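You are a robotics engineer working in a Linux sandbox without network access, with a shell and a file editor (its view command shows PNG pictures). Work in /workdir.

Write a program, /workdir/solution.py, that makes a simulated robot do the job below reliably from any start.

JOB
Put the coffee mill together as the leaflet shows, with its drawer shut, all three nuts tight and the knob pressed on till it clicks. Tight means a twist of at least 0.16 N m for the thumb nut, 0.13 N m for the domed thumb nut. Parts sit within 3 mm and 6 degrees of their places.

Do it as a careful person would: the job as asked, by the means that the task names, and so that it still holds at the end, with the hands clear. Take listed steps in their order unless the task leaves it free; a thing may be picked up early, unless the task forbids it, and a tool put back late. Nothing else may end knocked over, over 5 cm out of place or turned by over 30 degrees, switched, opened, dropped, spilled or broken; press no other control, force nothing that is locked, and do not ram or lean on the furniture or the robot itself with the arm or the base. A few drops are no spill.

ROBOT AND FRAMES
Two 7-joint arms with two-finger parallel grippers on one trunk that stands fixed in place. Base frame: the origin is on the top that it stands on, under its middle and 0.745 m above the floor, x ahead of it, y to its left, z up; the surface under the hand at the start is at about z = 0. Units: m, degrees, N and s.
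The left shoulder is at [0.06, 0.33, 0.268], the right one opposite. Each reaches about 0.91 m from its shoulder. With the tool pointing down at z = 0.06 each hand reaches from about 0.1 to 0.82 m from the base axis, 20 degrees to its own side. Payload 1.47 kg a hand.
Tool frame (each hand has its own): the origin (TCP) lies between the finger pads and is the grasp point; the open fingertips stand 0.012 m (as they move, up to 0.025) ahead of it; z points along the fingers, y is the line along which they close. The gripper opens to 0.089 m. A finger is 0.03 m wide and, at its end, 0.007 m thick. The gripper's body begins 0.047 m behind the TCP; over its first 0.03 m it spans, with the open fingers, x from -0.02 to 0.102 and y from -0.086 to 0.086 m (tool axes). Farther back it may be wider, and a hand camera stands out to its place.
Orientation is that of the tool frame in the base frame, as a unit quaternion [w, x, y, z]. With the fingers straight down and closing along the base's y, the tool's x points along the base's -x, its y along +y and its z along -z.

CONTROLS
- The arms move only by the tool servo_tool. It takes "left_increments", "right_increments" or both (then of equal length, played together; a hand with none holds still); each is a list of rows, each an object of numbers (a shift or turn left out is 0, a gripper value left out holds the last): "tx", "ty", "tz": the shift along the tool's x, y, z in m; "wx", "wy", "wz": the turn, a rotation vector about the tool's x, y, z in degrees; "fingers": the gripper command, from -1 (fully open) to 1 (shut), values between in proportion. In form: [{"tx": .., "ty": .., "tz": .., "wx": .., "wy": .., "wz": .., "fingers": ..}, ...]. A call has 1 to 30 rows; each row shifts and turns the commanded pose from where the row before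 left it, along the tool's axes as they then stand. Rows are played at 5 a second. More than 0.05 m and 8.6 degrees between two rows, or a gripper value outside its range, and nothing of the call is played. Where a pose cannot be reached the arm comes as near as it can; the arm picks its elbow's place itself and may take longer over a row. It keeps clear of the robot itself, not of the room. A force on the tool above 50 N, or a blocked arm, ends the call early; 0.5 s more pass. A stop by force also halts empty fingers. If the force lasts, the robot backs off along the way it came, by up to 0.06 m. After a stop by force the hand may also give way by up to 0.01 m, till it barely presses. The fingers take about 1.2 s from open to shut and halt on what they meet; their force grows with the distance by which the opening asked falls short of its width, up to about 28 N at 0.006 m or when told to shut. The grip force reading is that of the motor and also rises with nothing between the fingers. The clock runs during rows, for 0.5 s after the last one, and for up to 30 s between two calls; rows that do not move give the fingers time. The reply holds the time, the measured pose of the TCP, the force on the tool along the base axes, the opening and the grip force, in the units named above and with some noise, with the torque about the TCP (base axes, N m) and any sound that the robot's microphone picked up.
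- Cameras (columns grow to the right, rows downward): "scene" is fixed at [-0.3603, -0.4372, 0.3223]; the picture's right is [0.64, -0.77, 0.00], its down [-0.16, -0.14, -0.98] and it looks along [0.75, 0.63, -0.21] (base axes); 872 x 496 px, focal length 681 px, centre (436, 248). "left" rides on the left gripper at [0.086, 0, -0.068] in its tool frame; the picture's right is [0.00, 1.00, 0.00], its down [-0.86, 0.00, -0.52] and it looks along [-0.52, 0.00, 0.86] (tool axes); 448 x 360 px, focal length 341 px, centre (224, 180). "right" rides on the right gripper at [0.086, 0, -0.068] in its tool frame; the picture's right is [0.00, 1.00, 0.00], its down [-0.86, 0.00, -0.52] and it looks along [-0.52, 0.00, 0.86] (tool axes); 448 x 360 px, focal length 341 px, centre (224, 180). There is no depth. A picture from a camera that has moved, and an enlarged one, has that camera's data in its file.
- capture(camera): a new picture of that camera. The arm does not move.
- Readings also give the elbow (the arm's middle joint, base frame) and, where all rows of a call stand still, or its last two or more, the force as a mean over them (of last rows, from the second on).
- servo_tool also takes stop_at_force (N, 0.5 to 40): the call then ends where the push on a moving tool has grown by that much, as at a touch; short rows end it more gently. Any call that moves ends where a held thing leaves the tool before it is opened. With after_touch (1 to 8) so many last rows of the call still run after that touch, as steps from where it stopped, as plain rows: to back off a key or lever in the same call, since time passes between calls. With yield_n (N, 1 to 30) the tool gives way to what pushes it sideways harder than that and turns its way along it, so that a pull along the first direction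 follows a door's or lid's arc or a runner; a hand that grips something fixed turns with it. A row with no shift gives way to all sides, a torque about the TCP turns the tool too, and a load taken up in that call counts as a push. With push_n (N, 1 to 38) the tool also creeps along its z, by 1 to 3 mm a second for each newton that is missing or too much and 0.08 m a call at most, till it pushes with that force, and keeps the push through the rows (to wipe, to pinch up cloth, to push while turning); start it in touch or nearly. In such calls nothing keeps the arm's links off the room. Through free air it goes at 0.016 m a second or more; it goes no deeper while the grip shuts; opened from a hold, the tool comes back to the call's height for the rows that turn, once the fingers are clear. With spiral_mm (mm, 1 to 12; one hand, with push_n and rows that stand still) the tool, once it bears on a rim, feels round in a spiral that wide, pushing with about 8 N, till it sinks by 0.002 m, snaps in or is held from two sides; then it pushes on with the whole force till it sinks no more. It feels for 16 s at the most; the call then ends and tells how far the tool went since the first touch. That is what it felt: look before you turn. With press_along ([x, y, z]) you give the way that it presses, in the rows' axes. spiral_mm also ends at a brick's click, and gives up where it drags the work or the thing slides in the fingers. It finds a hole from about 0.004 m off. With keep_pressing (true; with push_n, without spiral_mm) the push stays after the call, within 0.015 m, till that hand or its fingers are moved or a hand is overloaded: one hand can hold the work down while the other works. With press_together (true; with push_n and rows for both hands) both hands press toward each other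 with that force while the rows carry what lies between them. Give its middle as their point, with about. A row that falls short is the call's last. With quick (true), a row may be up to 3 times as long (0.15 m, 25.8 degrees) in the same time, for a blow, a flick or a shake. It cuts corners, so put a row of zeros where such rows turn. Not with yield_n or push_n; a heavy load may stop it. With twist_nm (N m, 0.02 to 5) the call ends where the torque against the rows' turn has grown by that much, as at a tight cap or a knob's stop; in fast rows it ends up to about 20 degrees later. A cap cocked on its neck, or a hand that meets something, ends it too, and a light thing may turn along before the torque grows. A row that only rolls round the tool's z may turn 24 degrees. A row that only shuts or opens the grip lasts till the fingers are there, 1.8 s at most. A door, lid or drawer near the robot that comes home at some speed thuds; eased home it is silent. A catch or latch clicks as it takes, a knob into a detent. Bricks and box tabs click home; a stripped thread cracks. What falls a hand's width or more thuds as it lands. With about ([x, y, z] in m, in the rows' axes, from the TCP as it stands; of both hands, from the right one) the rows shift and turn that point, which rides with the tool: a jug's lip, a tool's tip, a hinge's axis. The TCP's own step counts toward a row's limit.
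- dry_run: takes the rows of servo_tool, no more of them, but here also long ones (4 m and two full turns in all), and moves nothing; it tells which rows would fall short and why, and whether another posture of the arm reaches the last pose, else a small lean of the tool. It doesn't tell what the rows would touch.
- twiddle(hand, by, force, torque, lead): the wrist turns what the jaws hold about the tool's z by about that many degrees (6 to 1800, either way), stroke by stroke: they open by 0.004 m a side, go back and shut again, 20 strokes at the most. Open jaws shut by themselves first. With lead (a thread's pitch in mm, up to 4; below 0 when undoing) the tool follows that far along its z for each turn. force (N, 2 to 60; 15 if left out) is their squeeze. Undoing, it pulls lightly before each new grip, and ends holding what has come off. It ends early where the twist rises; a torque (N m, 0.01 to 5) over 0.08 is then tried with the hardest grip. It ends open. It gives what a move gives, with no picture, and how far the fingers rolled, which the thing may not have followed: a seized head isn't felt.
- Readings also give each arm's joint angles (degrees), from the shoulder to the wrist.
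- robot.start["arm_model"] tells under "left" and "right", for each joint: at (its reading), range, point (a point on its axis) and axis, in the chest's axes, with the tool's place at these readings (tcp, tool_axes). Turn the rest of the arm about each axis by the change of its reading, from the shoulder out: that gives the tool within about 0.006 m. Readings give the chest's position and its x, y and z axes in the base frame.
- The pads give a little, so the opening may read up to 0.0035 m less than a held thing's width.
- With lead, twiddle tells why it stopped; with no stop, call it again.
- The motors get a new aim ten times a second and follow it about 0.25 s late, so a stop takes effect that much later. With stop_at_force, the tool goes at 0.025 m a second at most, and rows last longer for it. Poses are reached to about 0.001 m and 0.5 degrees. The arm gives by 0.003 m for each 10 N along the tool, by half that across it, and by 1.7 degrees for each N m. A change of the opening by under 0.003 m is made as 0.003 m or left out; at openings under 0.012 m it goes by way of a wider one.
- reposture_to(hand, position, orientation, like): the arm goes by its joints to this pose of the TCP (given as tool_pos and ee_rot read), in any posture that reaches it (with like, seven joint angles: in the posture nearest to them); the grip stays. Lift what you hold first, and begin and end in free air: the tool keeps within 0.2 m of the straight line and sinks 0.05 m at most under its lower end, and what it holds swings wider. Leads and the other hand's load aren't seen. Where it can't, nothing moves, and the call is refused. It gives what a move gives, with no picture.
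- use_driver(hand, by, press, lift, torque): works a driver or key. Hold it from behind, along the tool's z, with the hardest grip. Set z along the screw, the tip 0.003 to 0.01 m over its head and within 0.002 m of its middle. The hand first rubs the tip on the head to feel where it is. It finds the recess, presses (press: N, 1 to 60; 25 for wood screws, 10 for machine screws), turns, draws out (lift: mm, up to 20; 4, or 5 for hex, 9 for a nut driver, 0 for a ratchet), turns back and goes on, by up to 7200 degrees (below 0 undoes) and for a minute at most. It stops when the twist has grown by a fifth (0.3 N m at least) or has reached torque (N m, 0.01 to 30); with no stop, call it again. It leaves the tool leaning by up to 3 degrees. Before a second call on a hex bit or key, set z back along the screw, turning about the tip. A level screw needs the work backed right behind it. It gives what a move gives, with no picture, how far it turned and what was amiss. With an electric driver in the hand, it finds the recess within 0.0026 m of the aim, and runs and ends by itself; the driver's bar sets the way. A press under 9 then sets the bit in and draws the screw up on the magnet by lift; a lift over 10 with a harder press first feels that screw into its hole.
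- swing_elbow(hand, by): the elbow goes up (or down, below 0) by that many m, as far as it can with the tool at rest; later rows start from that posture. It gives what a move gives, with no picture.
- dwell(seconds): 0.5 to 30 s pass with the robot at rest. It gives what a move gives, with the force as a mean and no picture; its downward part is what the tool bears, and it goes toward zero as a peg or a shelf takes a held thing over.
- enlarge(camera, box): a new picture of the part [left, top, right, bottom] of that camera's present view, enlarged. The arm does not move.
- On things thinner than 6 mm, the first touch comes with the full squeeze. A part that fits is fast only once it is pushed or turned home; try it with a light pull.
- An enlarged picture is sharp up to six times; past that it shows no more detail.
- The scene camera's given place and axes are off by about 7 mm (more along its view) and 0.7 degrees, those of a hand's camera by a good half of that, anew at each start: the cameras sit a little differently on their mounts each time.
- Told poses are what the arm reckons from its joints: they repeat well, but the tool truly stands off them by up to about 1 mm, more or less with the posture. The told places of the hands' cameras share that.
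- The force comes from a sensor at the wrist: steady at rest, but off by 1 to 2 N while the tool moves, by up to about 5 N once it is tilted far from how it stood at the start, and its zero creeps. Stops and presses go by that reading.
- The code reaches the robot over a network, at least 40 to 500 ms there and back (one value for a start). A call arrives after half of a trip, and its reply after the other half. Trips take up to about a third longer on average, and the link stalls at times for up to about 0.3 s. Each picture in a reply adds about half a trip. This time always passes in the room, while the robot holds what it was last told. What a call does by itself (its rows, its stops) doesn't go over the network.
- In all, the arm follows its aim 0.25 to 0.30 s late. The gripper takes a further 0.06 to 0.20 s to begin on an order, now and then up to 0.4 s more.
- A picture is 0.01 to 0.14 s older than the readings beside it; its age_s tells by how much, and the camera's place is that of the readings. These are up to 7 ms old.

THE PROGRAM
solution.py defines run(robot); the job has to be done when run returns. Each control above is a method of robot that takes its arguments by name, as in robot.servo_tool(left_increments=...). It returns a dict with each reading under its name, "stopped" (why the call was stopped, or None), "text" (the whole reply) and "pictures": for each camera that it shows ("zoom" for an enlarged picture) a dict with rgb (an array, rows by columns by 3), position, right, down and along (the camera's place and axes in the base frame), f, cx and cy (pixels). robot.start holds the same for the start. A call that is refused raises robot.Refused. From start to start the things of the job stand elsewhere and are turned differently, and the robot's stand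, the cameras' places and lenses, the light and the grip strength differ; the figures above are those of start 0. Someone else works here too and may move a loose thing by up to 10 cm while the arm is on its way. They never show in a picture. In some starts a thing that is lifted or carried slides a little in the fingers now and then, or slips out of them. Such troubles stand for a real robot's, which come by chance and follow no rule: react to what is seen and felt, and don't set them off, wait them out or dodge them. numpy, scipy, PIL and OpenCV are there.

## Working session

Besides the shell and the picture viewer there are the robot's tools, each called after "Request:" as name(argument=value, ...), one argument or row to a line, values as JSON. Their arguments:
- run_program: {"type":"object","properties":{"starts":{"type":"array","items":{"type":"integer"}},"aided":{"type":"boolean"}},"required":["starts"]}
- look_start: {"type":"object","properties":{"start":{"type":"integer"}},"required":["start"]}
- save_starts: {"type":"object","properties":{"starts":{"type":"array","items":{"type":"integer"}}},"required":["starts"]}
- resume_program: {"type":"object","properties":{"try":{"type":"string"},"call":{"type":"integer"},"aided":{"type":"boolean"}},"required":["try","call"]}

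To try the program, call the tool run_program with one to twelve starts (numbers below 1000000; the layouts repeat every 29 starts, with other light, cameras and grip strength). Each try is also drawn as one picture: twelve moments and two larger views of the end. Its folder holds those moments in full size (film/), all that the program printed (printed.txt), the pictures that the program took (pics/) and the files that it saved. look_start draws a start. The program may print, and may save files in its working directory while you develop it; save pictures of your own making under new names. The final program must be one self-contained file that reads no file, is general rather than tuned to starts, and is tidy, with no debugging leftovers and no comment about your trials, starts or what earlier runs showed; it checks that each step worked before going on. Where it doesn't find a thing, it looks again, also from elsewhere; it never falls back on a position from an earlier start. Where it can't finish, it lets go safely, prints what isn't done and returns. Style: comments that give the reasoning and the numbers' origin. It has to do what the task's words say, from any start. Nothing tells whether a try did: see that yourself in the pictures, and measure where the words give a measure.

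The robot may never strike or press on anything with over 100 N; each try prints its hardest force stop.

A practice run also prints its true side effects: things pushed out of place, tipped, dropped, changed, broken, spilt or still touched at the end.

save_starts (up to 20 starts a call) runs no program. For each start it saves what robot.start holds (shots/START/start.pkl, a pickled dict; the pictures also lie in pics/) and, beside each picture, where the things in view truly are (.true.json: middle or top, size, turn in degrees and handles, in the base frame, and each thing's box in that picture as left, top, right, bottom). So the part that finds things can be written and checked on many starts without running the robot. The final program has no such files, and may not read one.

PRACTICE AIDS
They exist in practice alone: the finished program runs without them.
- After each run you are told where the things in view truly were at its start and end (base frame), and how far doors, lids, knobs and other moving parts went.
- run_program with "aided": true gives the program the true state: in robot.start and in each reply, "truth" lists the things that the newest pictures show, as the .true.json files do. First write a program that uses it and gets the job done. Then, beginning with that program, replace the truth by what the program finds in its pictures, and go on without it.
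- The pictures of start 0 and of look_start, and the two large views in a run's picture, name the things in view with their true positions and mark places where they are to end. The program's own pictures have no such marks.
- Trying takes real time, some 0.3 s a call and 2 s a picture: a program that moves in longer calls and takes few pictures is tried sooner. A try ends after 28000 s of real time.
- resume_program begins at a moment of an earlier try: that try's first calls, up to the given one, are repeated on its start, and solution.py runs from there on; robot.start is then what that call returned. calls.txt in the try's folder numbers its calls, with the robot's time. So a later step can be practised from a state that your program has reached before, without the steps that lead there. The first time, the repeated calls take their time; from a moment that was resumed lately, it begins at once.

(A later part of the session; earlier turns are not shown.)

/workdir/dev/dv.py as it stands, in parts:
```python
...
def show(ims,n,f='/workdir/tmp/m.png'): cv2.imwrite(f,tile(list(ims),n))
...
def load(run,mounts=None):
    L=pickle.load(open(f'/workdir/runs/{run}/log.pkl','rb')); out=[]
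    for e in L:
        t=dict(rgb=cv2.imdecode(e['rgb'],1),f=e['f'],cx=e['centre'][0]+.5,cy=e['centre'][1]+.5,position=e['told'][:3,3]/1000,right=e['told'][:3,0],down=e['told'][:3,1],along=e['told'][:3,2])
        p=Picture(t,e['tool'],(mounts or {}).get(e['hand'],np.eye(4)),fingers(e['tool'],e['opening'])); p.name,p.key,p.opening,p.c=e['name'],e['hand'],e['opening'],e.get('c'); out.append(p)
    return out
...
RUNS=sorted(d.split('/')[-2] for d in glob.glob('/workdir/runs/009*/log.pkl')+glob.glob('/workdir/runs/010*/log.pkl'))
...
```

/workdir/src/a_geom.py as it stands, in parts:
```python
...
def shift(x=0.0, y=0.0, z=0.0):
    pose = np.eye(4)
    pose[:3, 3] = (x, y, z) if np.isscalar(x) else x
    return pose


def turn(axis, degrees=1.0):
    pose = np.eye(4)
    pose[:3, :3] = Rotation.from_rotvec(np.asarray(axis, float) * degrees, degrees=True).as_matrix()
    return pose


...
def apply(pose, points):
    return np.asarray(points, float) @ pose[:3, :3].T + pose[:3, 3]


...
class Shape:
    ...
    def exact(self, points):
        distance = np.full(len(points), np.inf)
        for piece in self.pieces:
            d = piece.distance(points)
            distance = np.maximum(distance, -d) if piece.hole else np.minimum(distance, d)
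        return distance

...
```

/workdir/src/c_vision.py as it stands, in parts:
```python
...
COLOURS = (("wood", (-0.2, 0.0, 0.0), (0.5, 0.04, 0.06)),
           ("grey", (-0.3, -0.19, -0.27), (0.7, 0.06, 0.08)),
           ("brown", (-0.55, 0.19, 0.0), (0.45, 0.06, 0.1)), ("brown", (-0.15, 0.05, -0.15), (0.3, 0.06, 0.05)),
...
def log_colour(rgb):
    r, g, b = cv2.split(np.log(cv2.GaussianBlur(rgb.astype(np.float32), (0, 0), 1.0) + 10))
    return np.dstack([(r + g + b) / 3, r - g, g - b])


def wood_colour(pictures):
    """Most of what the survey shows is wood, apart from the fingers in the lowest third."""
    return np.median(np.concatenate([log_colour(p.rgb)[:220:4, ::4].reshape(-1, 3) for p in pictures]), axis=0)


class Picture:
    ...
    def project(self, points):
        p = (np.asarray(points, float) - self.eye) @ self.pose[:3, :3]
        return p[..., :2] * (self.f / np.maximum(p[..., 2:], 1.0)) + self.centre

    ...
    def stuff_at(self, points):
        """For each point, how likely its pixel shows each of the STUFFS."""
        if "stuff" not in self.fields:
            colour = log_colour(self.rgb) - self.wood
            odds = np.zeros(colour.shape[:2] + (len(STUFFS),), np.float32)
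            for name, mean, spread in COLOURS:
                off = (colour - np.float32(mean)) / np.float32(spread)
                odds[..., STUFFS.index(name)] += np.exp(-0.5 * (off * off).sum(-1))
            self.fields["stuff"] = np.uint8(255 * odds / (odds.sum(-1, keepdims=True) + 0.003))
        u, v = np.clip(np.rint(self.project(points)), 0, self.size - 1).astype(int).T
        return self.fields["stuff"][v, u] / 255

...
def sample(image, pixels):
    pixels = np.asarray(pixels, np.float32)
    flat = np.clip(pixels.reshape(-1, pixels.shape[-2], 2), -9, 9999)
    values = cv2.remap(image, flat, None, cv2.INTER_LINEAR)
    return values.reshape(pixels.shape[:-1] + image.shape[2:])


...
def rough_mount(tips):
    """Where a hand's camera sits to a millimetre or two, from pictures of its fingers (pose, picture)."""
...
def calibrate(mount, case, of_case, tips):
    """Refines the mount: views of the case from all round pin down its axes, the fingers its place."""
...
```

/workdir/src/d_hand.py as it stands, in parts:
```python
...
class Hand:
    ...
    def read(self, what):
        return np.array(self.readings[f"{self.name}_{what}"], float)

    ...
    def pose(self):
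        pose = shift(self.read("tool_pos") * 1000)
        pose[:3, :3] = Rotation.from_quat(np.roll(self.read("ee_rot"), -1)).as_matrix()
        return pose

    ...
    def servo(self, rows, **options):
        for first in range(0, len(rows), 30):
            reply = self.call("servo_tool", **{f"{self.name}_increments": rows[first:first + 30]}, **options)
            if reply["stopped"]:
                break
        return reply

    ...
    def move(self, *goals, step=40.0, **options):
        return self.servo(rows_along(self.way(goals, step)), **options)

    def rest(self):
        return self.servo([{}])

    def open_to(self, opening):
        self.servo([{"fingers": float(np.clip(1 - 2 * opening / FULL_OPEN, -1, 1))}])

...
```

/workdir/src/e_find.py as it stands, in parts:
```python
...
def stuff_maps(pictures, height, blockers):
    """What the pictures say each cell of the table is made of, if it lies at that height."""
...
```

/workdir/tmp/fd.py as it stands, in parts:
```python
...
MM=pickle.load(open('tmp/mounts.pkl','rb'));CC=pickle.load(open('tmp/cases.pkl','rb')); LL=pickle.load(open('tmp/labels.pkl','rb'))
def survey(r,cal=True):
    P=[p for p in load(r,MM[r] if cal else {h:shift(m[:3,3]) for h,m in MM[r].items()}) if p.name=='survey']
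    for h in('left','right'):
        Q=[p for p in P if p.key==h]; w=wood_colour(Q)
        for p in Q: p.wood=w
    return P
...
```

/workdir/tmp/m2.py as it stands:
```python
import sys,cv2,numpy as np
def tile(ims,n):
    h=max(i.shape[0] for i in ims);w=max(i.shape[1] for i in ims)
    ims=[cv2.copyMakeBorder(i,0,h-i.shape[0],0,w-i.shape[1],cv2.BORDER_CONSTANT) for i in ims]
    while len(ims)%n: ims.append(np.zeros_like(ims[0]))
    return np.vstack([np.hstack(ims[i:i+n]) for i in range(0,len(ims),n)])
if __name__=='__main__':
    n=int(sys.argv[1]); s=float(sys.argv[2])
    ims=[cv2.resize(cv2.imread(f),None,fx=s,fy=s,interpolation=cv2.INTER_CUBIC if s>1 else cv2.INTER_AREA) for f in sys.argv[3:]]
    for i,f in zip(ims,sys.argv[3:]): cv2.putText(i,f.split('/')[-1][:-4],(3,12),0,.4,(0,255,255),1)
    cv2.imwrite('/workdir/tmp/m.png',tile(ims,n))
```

View /workdir/tmp/m.png

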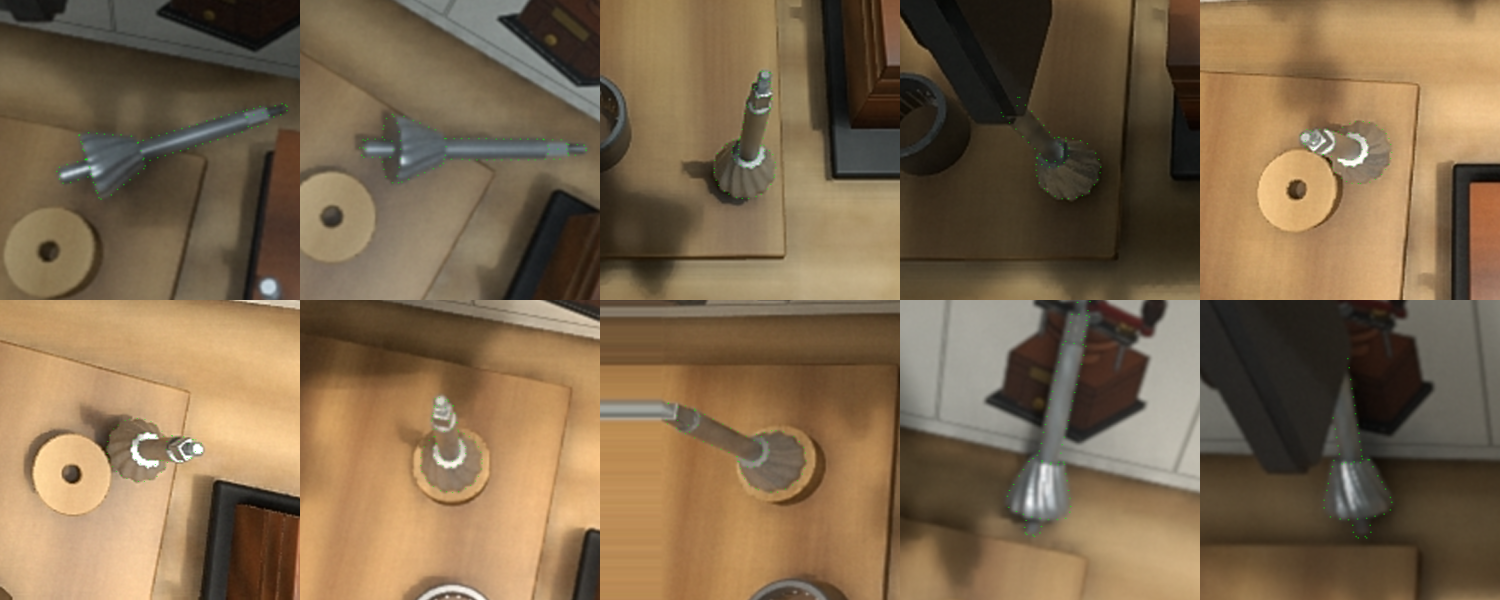

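```bash
cd /workdir; python3 - <<'E'
s=open('/workdir/src/c_vision.py').read()
s=s.replace('''("grey", (-0.3, -0.19, -0.27), (0.7, 0.06, 0.08)),''','''("grey", (-0.2, -0.19, -0.27), (0.8, 0.06, 0.08)), ("grey", (-0.4, -0.08, -0.15), (0.4, 0.04, 0.05)),''')
s=s.replace('''            colour = log_colour(self.rgb) - self.wood
''','''            colour = log_colour(self.rgb) - self.wood
            # Each picture has its own exposure, so brightness is taken against the wood in it.
            wooden = np.abs(colour[..., 1:]).max(-1) < 0.07
            colour[..., 0] -= np.median(colour[wooden, 0]) if wooden.mean() > 0.05 else 0
''')
open('/workdir/src/c_vision.py','w').write(s)
E
cat > tmp/fd3.py <<'E'
import sys; sys.path.insert(0,'/workdir/tmp')
from fd import *
ims=[]
for r in (RUNS[1],RUNS[3],RUNS[4],RUNS[6]):
    P=survey(r); B=[(CASE,CC[r])]
    m=stuff_maps(P,28,B); col=np.array([(60,110,150),(255,255,255),(30,30,150),(0,230,255),(0,120,255),(0,0,255),(255,0,0)])
    ims.append(cv2.resize(np.uint8(np.clip(m@col,0,255))[::-1,::-1],None,fx=2.5,fy=2.5,interpolation=cv2.INTER_NEAREST))
show(ims,2)
r=RUNS[1];P=load(r,MM[r]); W=wood_colour([p for p in P if p.name=='survey' and p.key=='right'])
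T=[T for n,T,a in LL[r] if n=='notched wheel'][0]
for p in P:
    if p.name=='close:notched wheel': print(T[2],sample(log_colour(p.rgb)-W,p.project(apply(T,[[11,0,12],[-11,0,12],[0,11,0]]))),W)
print(len(WHEEL.skin),np.abs(WHEEL.exact(WHEEL.skin)).max(),WHEEL.facing[::200],WHEEL.skin[::200])
E
python3 tmp/fd3.py
```

```text
[-0.02  0.01  1.   10.41] [[ 0.1  -0.22 -0.29]
 [ 0.08 -0.23 -0.28]
 [ 0.28 -0.22 -0.3 ]] [4.82 0.18 0.36]
[-0.02  0.01  1.   10.41] [[-0.44 -0.22 -0.26]
 [-0.65 -0.22 -0.26]
 [-0.55 -0.16 -0.21]] [4.82 0.18 0.36]
592 0.007082135449479686 [[ 0.    0.   -1.  ]
 [ 0.44  0.9   0.  ]
 [ 0.   -0.   -1.  ]] [[ -4.51 -15.77   0.  ]
 [ -2.46  -4.92   4.7 ]
 [  7.07   4.71   0.  ]]
```

View /workdir/tmp/m.png

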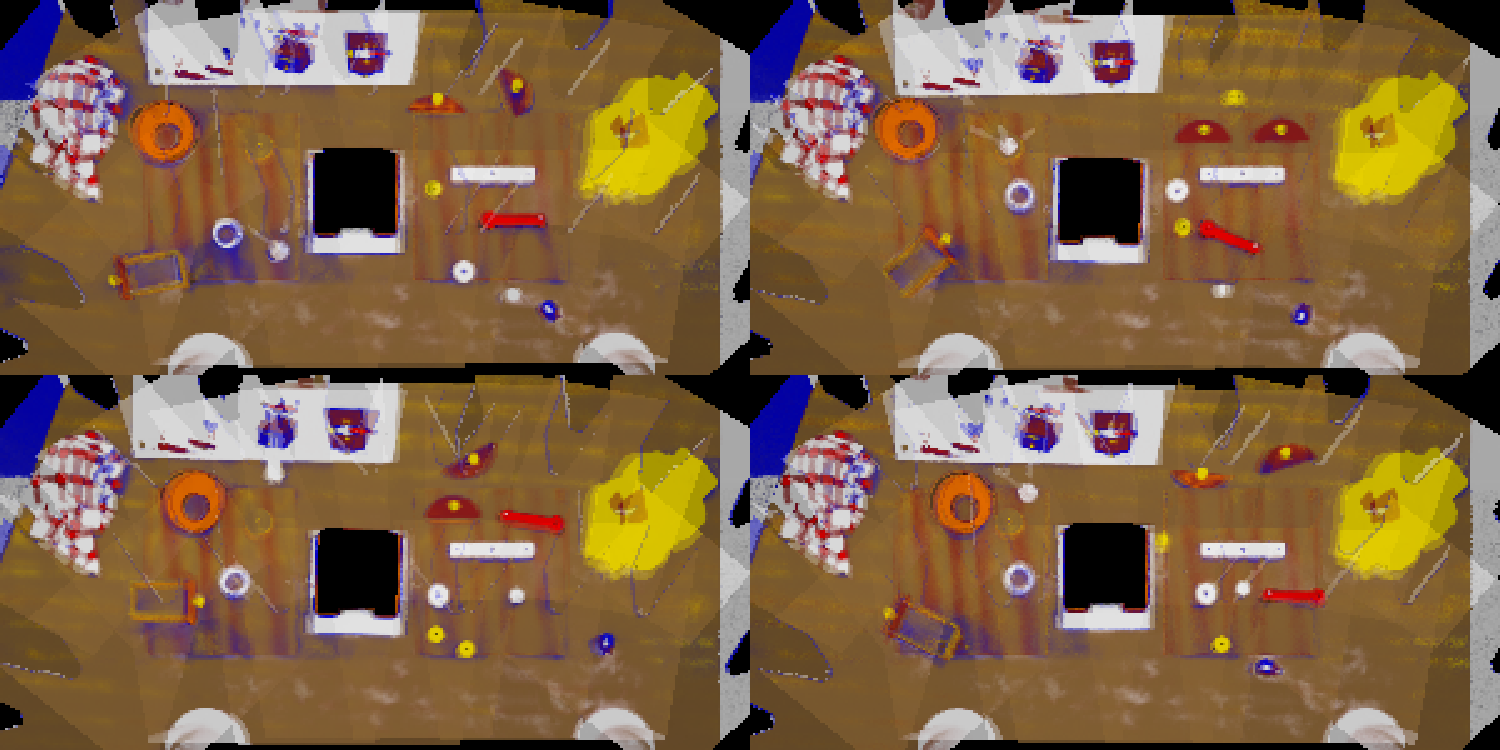

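```bash
cd /workdir
cat > solution.py <<'E'
import sys; sys.path.insert(0,'/workdir/dev')
from dv import *
def run(robot):
    rd=dict(robot.start); R=Hand(robot,'right',rd)
    def st(n,r=None): print(n,R.pose[:3,3],'F',R.read('wrist_force'),'w',round(R.opening,1),'t',rd['t'],r and r['stopped'])
    G=shift(220,-330,80)@turn(Z,-90)@DOWN
    r=R.move(G); st('moved',r); r=R.servo([{'tz':.01}]); st('down10',r); R.rest(); st('rest'); R.rest(); st('rest')
    R.open_to(0); st('shut'); R.move(shift(0,0,-45)@G); R.rest(); st('at35')
    for step,f in((.001,3),(.002,4),(.005,4)):
        r=R.servo([{'tz':step}]*int(.018/step),stop_at_force=f); st(f'touch {step}',r); 
        if step==.001: print(r['text'])
        R.rest(); st('rest'); R.servo([{'tz':-.001}]); st('up1'); R.servo([{'tz':.003},{},{}]); st('down3');  R.servo([{'tz':-.012},{},{}]); st('up12'); R.move(shift(0,0,-45)@G); R.rest(); st('at35')
    r=R.servo([{'tz':.001}]*18,stop_at_force=3); r=R.servo([{}]*10,push_n=15); st('push15',r); print(r['text'][:300]); R.rest(); st('rest');R.servo([{'tz':-.012},{},{}]); st('up12')
    R.move(G); R.open_to(88); R.open_to(20); st('20'); R.open_to(30); st('30'); R.open_to(10); st('10'); R.open_to(60); st('60')
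E
```

```text
(no output)
```

Request:
run_program(
  starts=[0],
  aided=true,
)

```text
start 0: the program ran to its end; ended at 52 s after 38 calls; force stops 0; side effects: none; picture: runs/011_start0/film.png
truly, at the start (base frame, m): mill case middle [0.367, 0.184, 0.071], turned -86.0 degrees; grounds drawer middle [0.23, 0.475, 0.03], turned -90.0 degrees; burr spindle middle [0.438, 0.304, 0.015], turned 90.0 degrees; burr ring middle [0.242, 0.396, 0.024], turned -96.0 degrees; copper hopper middle [0.414, 0.484, 0.031], turned -173.0 degrees; bridge bar middle [0.33, -0.03, 0.022], turned -90.0 degrees; half lid middle [0.431, 0.031, 0.024], turned 70.0 degrees; half lid middle [0.181, 0.013, 0.024], turned 5.0 degrees; notched wheel middle [0.28, 0.065, 0.016], turned 70.0 degrees; mill crank middle [0.26, -0.15, 0.018], turned 91.0 degrees; thumb nut middle [0.2, 0.077, 0.017], turned 135.0 degrees; thumb nut middle [0.273, -0.006, 0.017], turned -167.0 degrees; crank knob middle [0.203, -0.165, 0.015], turned -54.0 degrees; domed thumb nut middle [0.146, -0.049, 0.01], turned -166.0 degrees; crank board middle [0.3, -0.03, 0.009], turned -90.0 degrees; yellow t-shirt middle [0.393, -0.279, 0.032], its own corners (two of the hem, then the upper outer ends) [[0.314, -0.283, 0.001], [0.386, -0.275, 0.001], [0.442, -0.377, 0.001], [0.338, -0.202, 0.001]], the middle of its top edge [0.477, -0.301, 0.005], 20% lying open
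truly, at the end (base frame, m): mill case middle [0.367, 0.184, 0.071], turned -86.0 degrees; grounds drawer middle [0.23, 0.475, 0.03], turned -90.0 degrees; burr spindle middle [0.438, 0.304, 0.015], turned 90.0 degrees; burr ring middle [0.242, 0.396, 0.024], turned -96.0 degrees; copper hopper middle [0.414, 0.484, 0.031], turned -173.0 degrees; bridge bar middle [0.33, -0.03, 0.022], turned -90.0 degrees; half lid middle [0.431, 0.031, 0.024], turned 70.0 degrees; half lid middle [0.181, 0.013, 0.024], turned 5.0 degrees; notched wheel middle [0.28, 0.065, 0.016], turned 70.0 degrees; mill crank middle [0.26, -0.15, 0.018], turned 91.0 degrees; thumb nut middle [0.2, 0.077, 0.017], turned 135.0 degrees; thumb nut middle [0.273, -0.006, 0.017], turned -167.0 degrees; crank knob middle [0.203, -0.165, 0.015], turned -54.0 degrees; domed thumb nut middle [0.146, -0.049, 0.01], turned -166.0 degrees; yellow t-shirt middle [0.393, -0.279, 0.032], its own corners (two of the hem, then the upper outer ends) [[0.314, -0.283, 0.001], [0.386, -0.275, 0.001], [0.442, -0.377, 0.001], [0.338, -0.202, 0.001]], the middle of its top edge [0.477, -0.301, 0.005], 20% lying open; crank board middle [0.3, -0.03, 0.009], turned -90.0 degrees
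idth: 0.0888
left_gripper_force: 0.1
left_joint angles: [65.4, -39.6, -26.2, 123.0, -16.3, 93.4, -136.3]
left_elbow: [0.019, 0.4759, 0.5239]
right_tool_pos: [0.2247, -0.3293, 0.0517]
right_ee_rot: [-0.002, 0.705, 0.709, -0.005]
right_wrist_force: [0.0, 0.3, 0.0]
right_wrist_torque: [-0.04, 0.0, 0.01]
right_gripper_width: 0.0
right_gripper_force: 22.2
right_joint angles: [45.7, -115.3, -85.2, 181.5, -84.2, 115.7, -42.9]
right_elbow: [-0.089, -0.5571, 0.1471]
right joints allow a turn about the tool's z of: [0.0, 0.0]
chest position: [-0.0001, 0.0002, 0.2681]
chest axes: [[1.0, 0.0, 0.0], [0.0, 1.0, 0.0], [0.0, 0.0, 1.0]]
rest [ 224.7 -329.3   51.8] F [ 0.   0.2 -0.2] w 0.0 t 15.4 None
up1 [ 224.5 -329.3   52.7] F [-0.1  0.2  0.1] w 0.0 t 16.3 None
down3 [ 225.4 -329.2   49.9] F [ 0.  -0.1  0.1] w 0.0 t 17.7 None
up12 [ 223.7 -328.9   60.5] F [ 0.2 -0.2 -0.2] w 0.0 t 18.9 None
at35 [ 224.7 -329.9   53.8] F [-0.3 -0.2 -0.3] w 0.0 t 20.5 None
touch 0.002 [ 226.8 -329.8   38.2] F [ 0.  -0.1 -0.1] w 0.0 t 23.1 None
rest [ 226.9 -329.7   38.3] F [ 0.  -0.3 -0.3] w 0.0 t 24.0 None
up1 [ 227.  -329.8   39.2] F [ 0.  -0.2 -0.3] w 0.0 t 25.0 None
down3 [ 228.  -328.9   37.1] F [-0.1 -0.1 -0.1] w 0.0 t 26.4 None
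up12 [ 225.2 -329.2   47.7] F [ 0.   0.2 -0.1] w 0.0 t 27.6 None
at35 [ 225.2 -329.3   47.6] F [ 0.   0.1 -0.1] w 0.0 t 29.2 None
touch 0.005 [ 226.9 -329.5   38.3] F [-0.2 -0.1  0.1] w 0.0 t 30.4 None
rest [ 226.9 -329.4   38.4] F [ 0.1 -0.1  0. ] w 0.0 t 31.2 None
up1 [ 227.1 -329.4   39.6] F [ 0.2 -0.1 -0.2] w 0.0 t 32.0 None
down3 [ 227.3 -329.6   36.9] F [ 0.   0.1 -0.1] w 0.0 t 33.2 None
up12 [ 228.  -329.8   48.3] F [ 0.1  0.3 -0.3] w 0.0 t 34.4 None
at35 [ 225.9 -330.2   45.6] F [ 0.1 -0.3 -0.1] w 0.0 t 36.1 None
push15 [ 228.1 -329.3   28.5] F [ 0.1 -0.1 -0.1] w 0.0 t 41.1 None
t: 41.1
left_tool_pos: [0.3327, 0.2066, 0.3714]
left_ee_rot: [0.0, 0.0, 1.0, 0.0]
left_wrist_force: [-0.6, -0.1, 0.1]
left_wrist_torque: [0.02, -0.09, 0.01]
left_gripper_width: 0.0888
left_gripper_force: 0.0
left_joint angles: [65.4, -39.6, -26.2, 123.0, -16.3, 93.4, -136.3]
left_elbow: [0.019, 0.47
rest [ 228.1 -329.3   28.5] F [-0.1 -0.1  0. ] w 0.0 t 41.9 None
up12 [ 228.7 -329.6   40.5] F [ 0.2  0.2 -0.1] w 0.0 t 43.1 None
20 [ 219.5 -329.7   80.1] F [ 0.3 -0.1 -0.1] w 19.6 t 47.9 None
30 [ 219.5 -329.7   80. ] F [ 0.3 -0.2  0. ] w 29.6 t 48.9 None
10 [ 219.5 -329.7   80. ] F [ 0.3 -0.3 -0.2] w 9.2 t 50.4 None
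60 [ 219.5 -329.7   79.9] F [ 0.2 -0.1 -0.1] w 60.0 t 52.0 None
```

```bash
cd /workdir; head -c 1500 runs/011_start0/printed.txt; sed -n 1,8p runs/011_start0/calls.txt | cut -c1-200; python3 - <<'E'
import pickle,numpy as np
np.set_printoptions(precision=3,suppress=True,linewidth=150)
s=pickle.load(open('shots/0/start.pkl','rb'))
for h in('right','left'):
  for k,v in s['arm_model'][h].items(): print(h,k,np.array(v).tolist())
E
```

```text
moved [ 220.6 -327.7   80.8] F [ 0.5  0.5 -0.4] w 88.8 t 4.0 None
down10 [ 220.4 -328.4   71.2] F [ 0.   0.3 -0.5] w 88.8 t 4.8 None
rest [ 220.4 -328.7   71.1] F [ 0.   0.  -0.1] w 88.8 t 5.6 None
rest [ 220.3 -328.7   71.1] F [ 0.  -0.1 -0.3] w 88.8 t 6.4 None
shut [ 220.3 -328.6   71. ] F [-0.1 -0.1 -0.4] w 0.0 t 8.4 None
at35 [ 221.8 -328.9   67.3] F [-0.1 -0.3  0. ] w 0.0 t 10.0 None
touch 0.001 [ 224.7 -329.3   51.7] F [0.  0.3 0. ] w 0.0 t 14.4 None
t: 14.4
left_tool_pos: [0.3327, 0.2066, 0.3714]
left_ee_rot: [0.0, 0.0, 1.0, 0.0]
left_wrist_force: [-0.4, -0.1, 0.1]
left_wrist_torque: [0.01, -0.06, 0.01]
left_gripper_width: 0.0888
left_gripper_force: 0.1
left_joint angles: [65.4, -39.6, -26.2, 123.0, -16.3, 93.4, -136.3]
left_elbow: [0.019, 0.4759, 0.5239]
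right_tool_pos: [0.2247, -0.3293, 0.0517]
right_ee_rot: [-0.002, 0.705, 0.709, -0.005]
right_wrist_force: [0.0, 0.3, 0.0]
right_wrist_torque: [-0.04, 0.0, 0.01]
right_gripper_width: 0.0
right_gripper_force: 22.2
right_joint angles: [45.7, -115.3, -85.2, 181.5, -84.2, 115.7, -42.9]
right_elbow: [-0.089, -0.5571, 0.1471]
right joints allow a turn about the tool's z of: [0.0, 0.0]
chest position: [-0.0001, 0.0002, 0.2681]
chest axes: [[1.0, 0.0, 0.0], [0.0, 1.0, 0.0], [0.0, 0.0, 1.0]]
rest [ 224.7 -329.3   51.8] F [ 0.   0.2 -0.2] w 0.0 t 15.4 None
up1 [ 224.5 -329.3   52.7] F [-0.1  0.2  0.1] w 0.0 t 16.3 None
down3 [ 225.4 -329.2   49.9] F [ 0.  -0.1  0.1] w 0.0 t 17.7 None
up12 [ 223.7 -328.9   60.5] F [ 0.2 -0.2 -0.21 4.0 s servo_tool
2 4.8 s servo_tool
3 5.6 s servo_tool
4 6.4 s servo_tool
5 8.4 s servo_tool
6 9.2 s servo_tool
7 10.0 s servo_tool
8 14.4 s servo_tool
right at [27.98, 0.94, 6.4, 97.31, -0.17, 81.68, -145.47]
right range [[-175.0, 175.0], [-116.0, 118.0], [-175.0, 175.0], [-3.0, 181.0], [-175.0, 175.0], [-95.0, 178.0], [-175.0, 175.0]]
right point [[0.06, -0.33, 0.0], [0.06, -0.33, 0.0], [0.0642, -0.3277, 0.293], [0.1076, -0.2981, 0.2921], [0.3965, -0.1005, 0.3197], [0.3965, -0.1005, 0.3197], [0.4594, -0.0576, 0.2228]]
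right axis [[0.0, 0.0, 1.0], [-0.4691, 0.8831, 0.0], [0.0145, 0.0077, 0.9999], [-0.5646, 0.8254, 0.0018], [0.8167, 0.559, -0.1435], [-0.565, 0.8251, -0.0011], [0.0016, -0.0002, -1.0]]
right slides [False, False, False, False, False, False, False]
right tcp [0.4596, -0.0576, 0.073]
right tool_axes [[-1.0, 0.0023, -0.0016], [0.0023, 1.0, -0.0002], [0.0016, -0.0002, -1.0]]
left at [65.44, -39.58, -26.2, 123.03, -16.34, 93.4, -136.29]
left range [[-175.0, 175.0], [-116.0, 118.0], [-175.0, 175.0], [-3.0, 181.0], [-175.0, 175.0], [-95.0, 178.0], [-175.0, 175.0]]
left point [[0.06, 0.33, 0.0], [0.06, 0.33, 0.0], [-0.0176, 0.4998, 0.2259], [0.0186, 0.4764, 0.2559], [0.2778, 0.2592, 0.3504], [0.2778, 0.2592, 0.3504], [0.3327, 0.2067, 0.2534]]
left axis [[0.0, 0.0, -1.0], [0.9095, 0.4157, 0.0], [0.2649, -0.5795, -0.7707], [0.6746, 0.6824, -0.2813], [-0.722, 0.6894, -0.0592], [0.6906, 0.7233, -0.0004], [0.0004, 0.0002, 1.0]]
left slides [False, False, False, False, False, False, False]
left tcp [0.3326, 0.2066, 0.1036]
left tool_axes [[-1.0, -0.0006, 0.0004], [-0.0006, 1.0, -0.0002], [-0.0004, -0.0002, -1.0]]
```

```bash
cd /workdir
sed -i 's/shift(220,-330,80)@turn(Z,-90)/shift(500,-110,80)@turn(Z,-30)/; s/if step==.001: print(r\[.text.\])/print(r["text"].split("chest axes")[1][60:])/; s/print(r\[.text.\]\[:300\]); /print(r["text"].split("chest axes")[1][60:]); /' solution.py
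```

```text
(no output)
```

Request:
run_program(
  starts=[0],
  aided=true,
)

```text
start 0: the program ran to its end; ended at 48 s after 38 calls; force stops 0; side effects: none; picture: runs/012_start0/film.png
truly, at the start (base frame, m): mill case middle [0.367, 0.184, 0.071], turned -86.0 degrees; grounds drawer middle [0.23, 0.475, 0.03], turned -90.0 degrees; burr spindle middle [0.438, 0.304, 0.015], turned 90.0 degrees; burr ring middle [0.242, 0.396, 0.024], turned -96.0 degrees; copper hopper middle [0.414, 0.484, 0.031], turned -173.0 degrees; bridge bar middle [0.33, -0.03, 0.022], turned -90.0 degrees; half lid middle [0.431, 0.031, 0.024], turned 70.0 degrees; half lid middle [0.181, 0.013, 0.024], turned 5.0 degrees; notched wheel middle [0.28, 0.065, 0.016], turned 70.0 degrees; mill crank middle [0.26, -0.15, 0.018], turned 91.0 degrees; thumb nut middle [0.2, 0.077, 0.017], turned 135.0 degrees; thumb nut middle [0.273, -0.006, 0.017], turned -167.0 degrees; crank knob middle [0.203, -0.165, 0.015], turned -54.0 degrees; domed thumb nut middle [0.146, -0.049, 0.01], turned -166.0 degrees; crank board middle [0.3, -0.03, 0.009], turned -90.0 degrees; yellow t-shirt middle [0.393, -0.279, 0.032], its own corners (two of the hem, then the upper outer ends) [[0.314, -0.283, 0.001], [0.386, -0.275, 0.001], [0.442, -0.377, 0.001], [0.338, -0.202, 0.001]], the middle of its top edge [0.477, -0.301, 0.005], 20% lying open
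truly, at the end (base frame, m): mill case middle [0.367, 0.184, 0.071], turned -86.0 degrees; grounds drawer middle [0.23, 0.475, 0.03], turned -90.0 degrees; burr spindle middle [0.438, 0.304, 0.015], turned 90.0 degrees; burr ring middle [0.242, 0.396, 0.024], turned -96.0 degrees; copper hopper middle [0.414, 0.484, 0.031], turned -173.0 degrees; bridge bar middle [0.33, -0.03, 0.022], turned -90.0 degrees; half lid middle [0.431, 0.031, 0.024], turned 70.0 degrees; half lid middle [0.181, 0.013, 0.024], turned 5.0 degrees; notched wheel middle [0.28, 0.065, 0.016], turned 70.0 degrees; mill crank middle [0.26, -0.15, 0.018], turned 91.0 degrees; thumb nut middle [0.2, 0.077, 0.017], turned 135.0 degrees; thumb nut middle [0.273, -0.006, 0.017], turned -167.0 degrees; crank knob middle [0.203, -0.165, 0.015], turned -54.0 degrees; domed thumb nut middle [0.146, -0.049, 0.01], turned -166.0 degrees; yellow t-shirt middle [0.393, -0.279, 0.032], its own corners (two of the hem, then the upper outer ends) [[0.314, -0.283, 0.001], [0.386, -0.275, 0.001], [0.442, -0.377, 0.001], [0.338, -0.202, 0.001]], the middle of its top edge [0.477, -0.301, 0.005], 20% lying open; crank board middle [0.3, -0.03, 0.009], turned -90.0 degrees
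 row 13 (right hand): the force on the tool changed by as much as was asked; the commanded pose now lies on the row's line, as far along as the tool got
d in row 13 (right hand): the force on the tool changed by as much as was asked; the commanded pose now lies on the row's line, as far along as the tool got
rest [ 500.4 -110.6   24.7] F [0.1 0.1 0.2] w 0.0 t 12.0 None
up1 [ 500.4 -110.4   26. ] F [0. 0. 0.] w 0.0 t 12.8 None
down3 [ 500.5 -110.3   24.7] F [-2.3 -1.   5. ] w 0.0 t 14.1 None
up12 [ 499.7 -110.6   34.8] F [ 0.1 -0.1 -0.4] w 0.0 t 15.3 None
at35 [ 500.4 -110.    34.7] F [0. 0. 0.] w 0.0 t 16.9 None
touch 0.002 [ 500.3 -109.8   24.8] F [-0.3 -0.3  1. ] w 0.0 t 18.9 stopped in row 7 (right hand): the force on the tool changed by as much as was asked; the commanded pose now lies on the row's line, as far along as the tool got
d in row 7 (right hand): the force on the tool changed by as much as was asked; the commanded pose now lies on the row's line, as far along as the tool got
rest [ 500.3 -109.8   24.8] F [ 0.1 -0.2  0.2] w 0.0 t 19.7 None
up1 [ 500.3 -109.9   25.7] F [-0.1 -0.2 -0.1] w 0.0 t 20.6 None
down3 [ 500.6 -109.9   24.6] F [-2.2 -1.1  4.8] w 0.0 t 21.8 None
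up12 [ 500.2 -109.4   35. ] F [ 0.  -0.1 -0.2] w 0.0 t 23.0 None
at35 [ 500.9 -110.4   34.9] F [ 0.1  0.  -0.3] w 0.0 t 24.6 None
touch 0.005 [ 499.8 -111.    24.9] F [-0.3 -0.2  0.8] w 0.0 t 26.0 stopped in row 3 (right hand): the force on the tool changed by as much as was asked; the commanded pose now lies on the row's line, as far along as the tool got
d in row 3 (right hand): the force on the tool changed by as much as was asked; the commanded pose now lies on the row's line, as far along as the tool got
rest [ 499.8 -111.    24.9] F [-0.2 -0.3  0.2] w 0.0 t 26.8 None
up1 [ 500.9 -110.3   25.8] F [-0.2  0.1  0. ] w 0.0 t 27.6 None
down3 [ 500.  -110.6   24.9] F [-1.7 -0.6  4.3] w 0.0 t 28.8 None
up12 [ 500.3 -110.3   34.7] F [ 0.1 -0.1 -0.4] w 0.0 t 30.0 None
at35 [ 500.3 -110.3   34.6] F [ 0.1  0.  -0.4] w 0.0 t 31.7 None
push15 [ 500.5 -110.2   24.7] F [-7.4 -3.6 15.4] w 0.0 t 37.3 None
, 1.0]]
rest [ 500.5 -110.2   24.7] F [-7.3 -4.  15.2] w 0.0 t 38.1 None
up12 [ 499.7 -109.8   30.4] F [ 0.2 -0.1 -0.2] w 0.0 t 39.3 None
20 [ 499.8 -110.5   79.7] F [-0.2  0.  -0.3] w 19.6 t 44.4 None
30 [ 499.8 -110.5   79.6] F [ 0.2  0.1 -0.3] w 29.6 t 45.6 None
10 [ 499.8 -110.5   79.6] F [ 0.1  0.2 -0.4] w 9.2 t 46.8 None
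60 [ 499.7 -110.5   79.5] F [ 0.2  0.  -0.3] w 60.0 t 48.4 None
```

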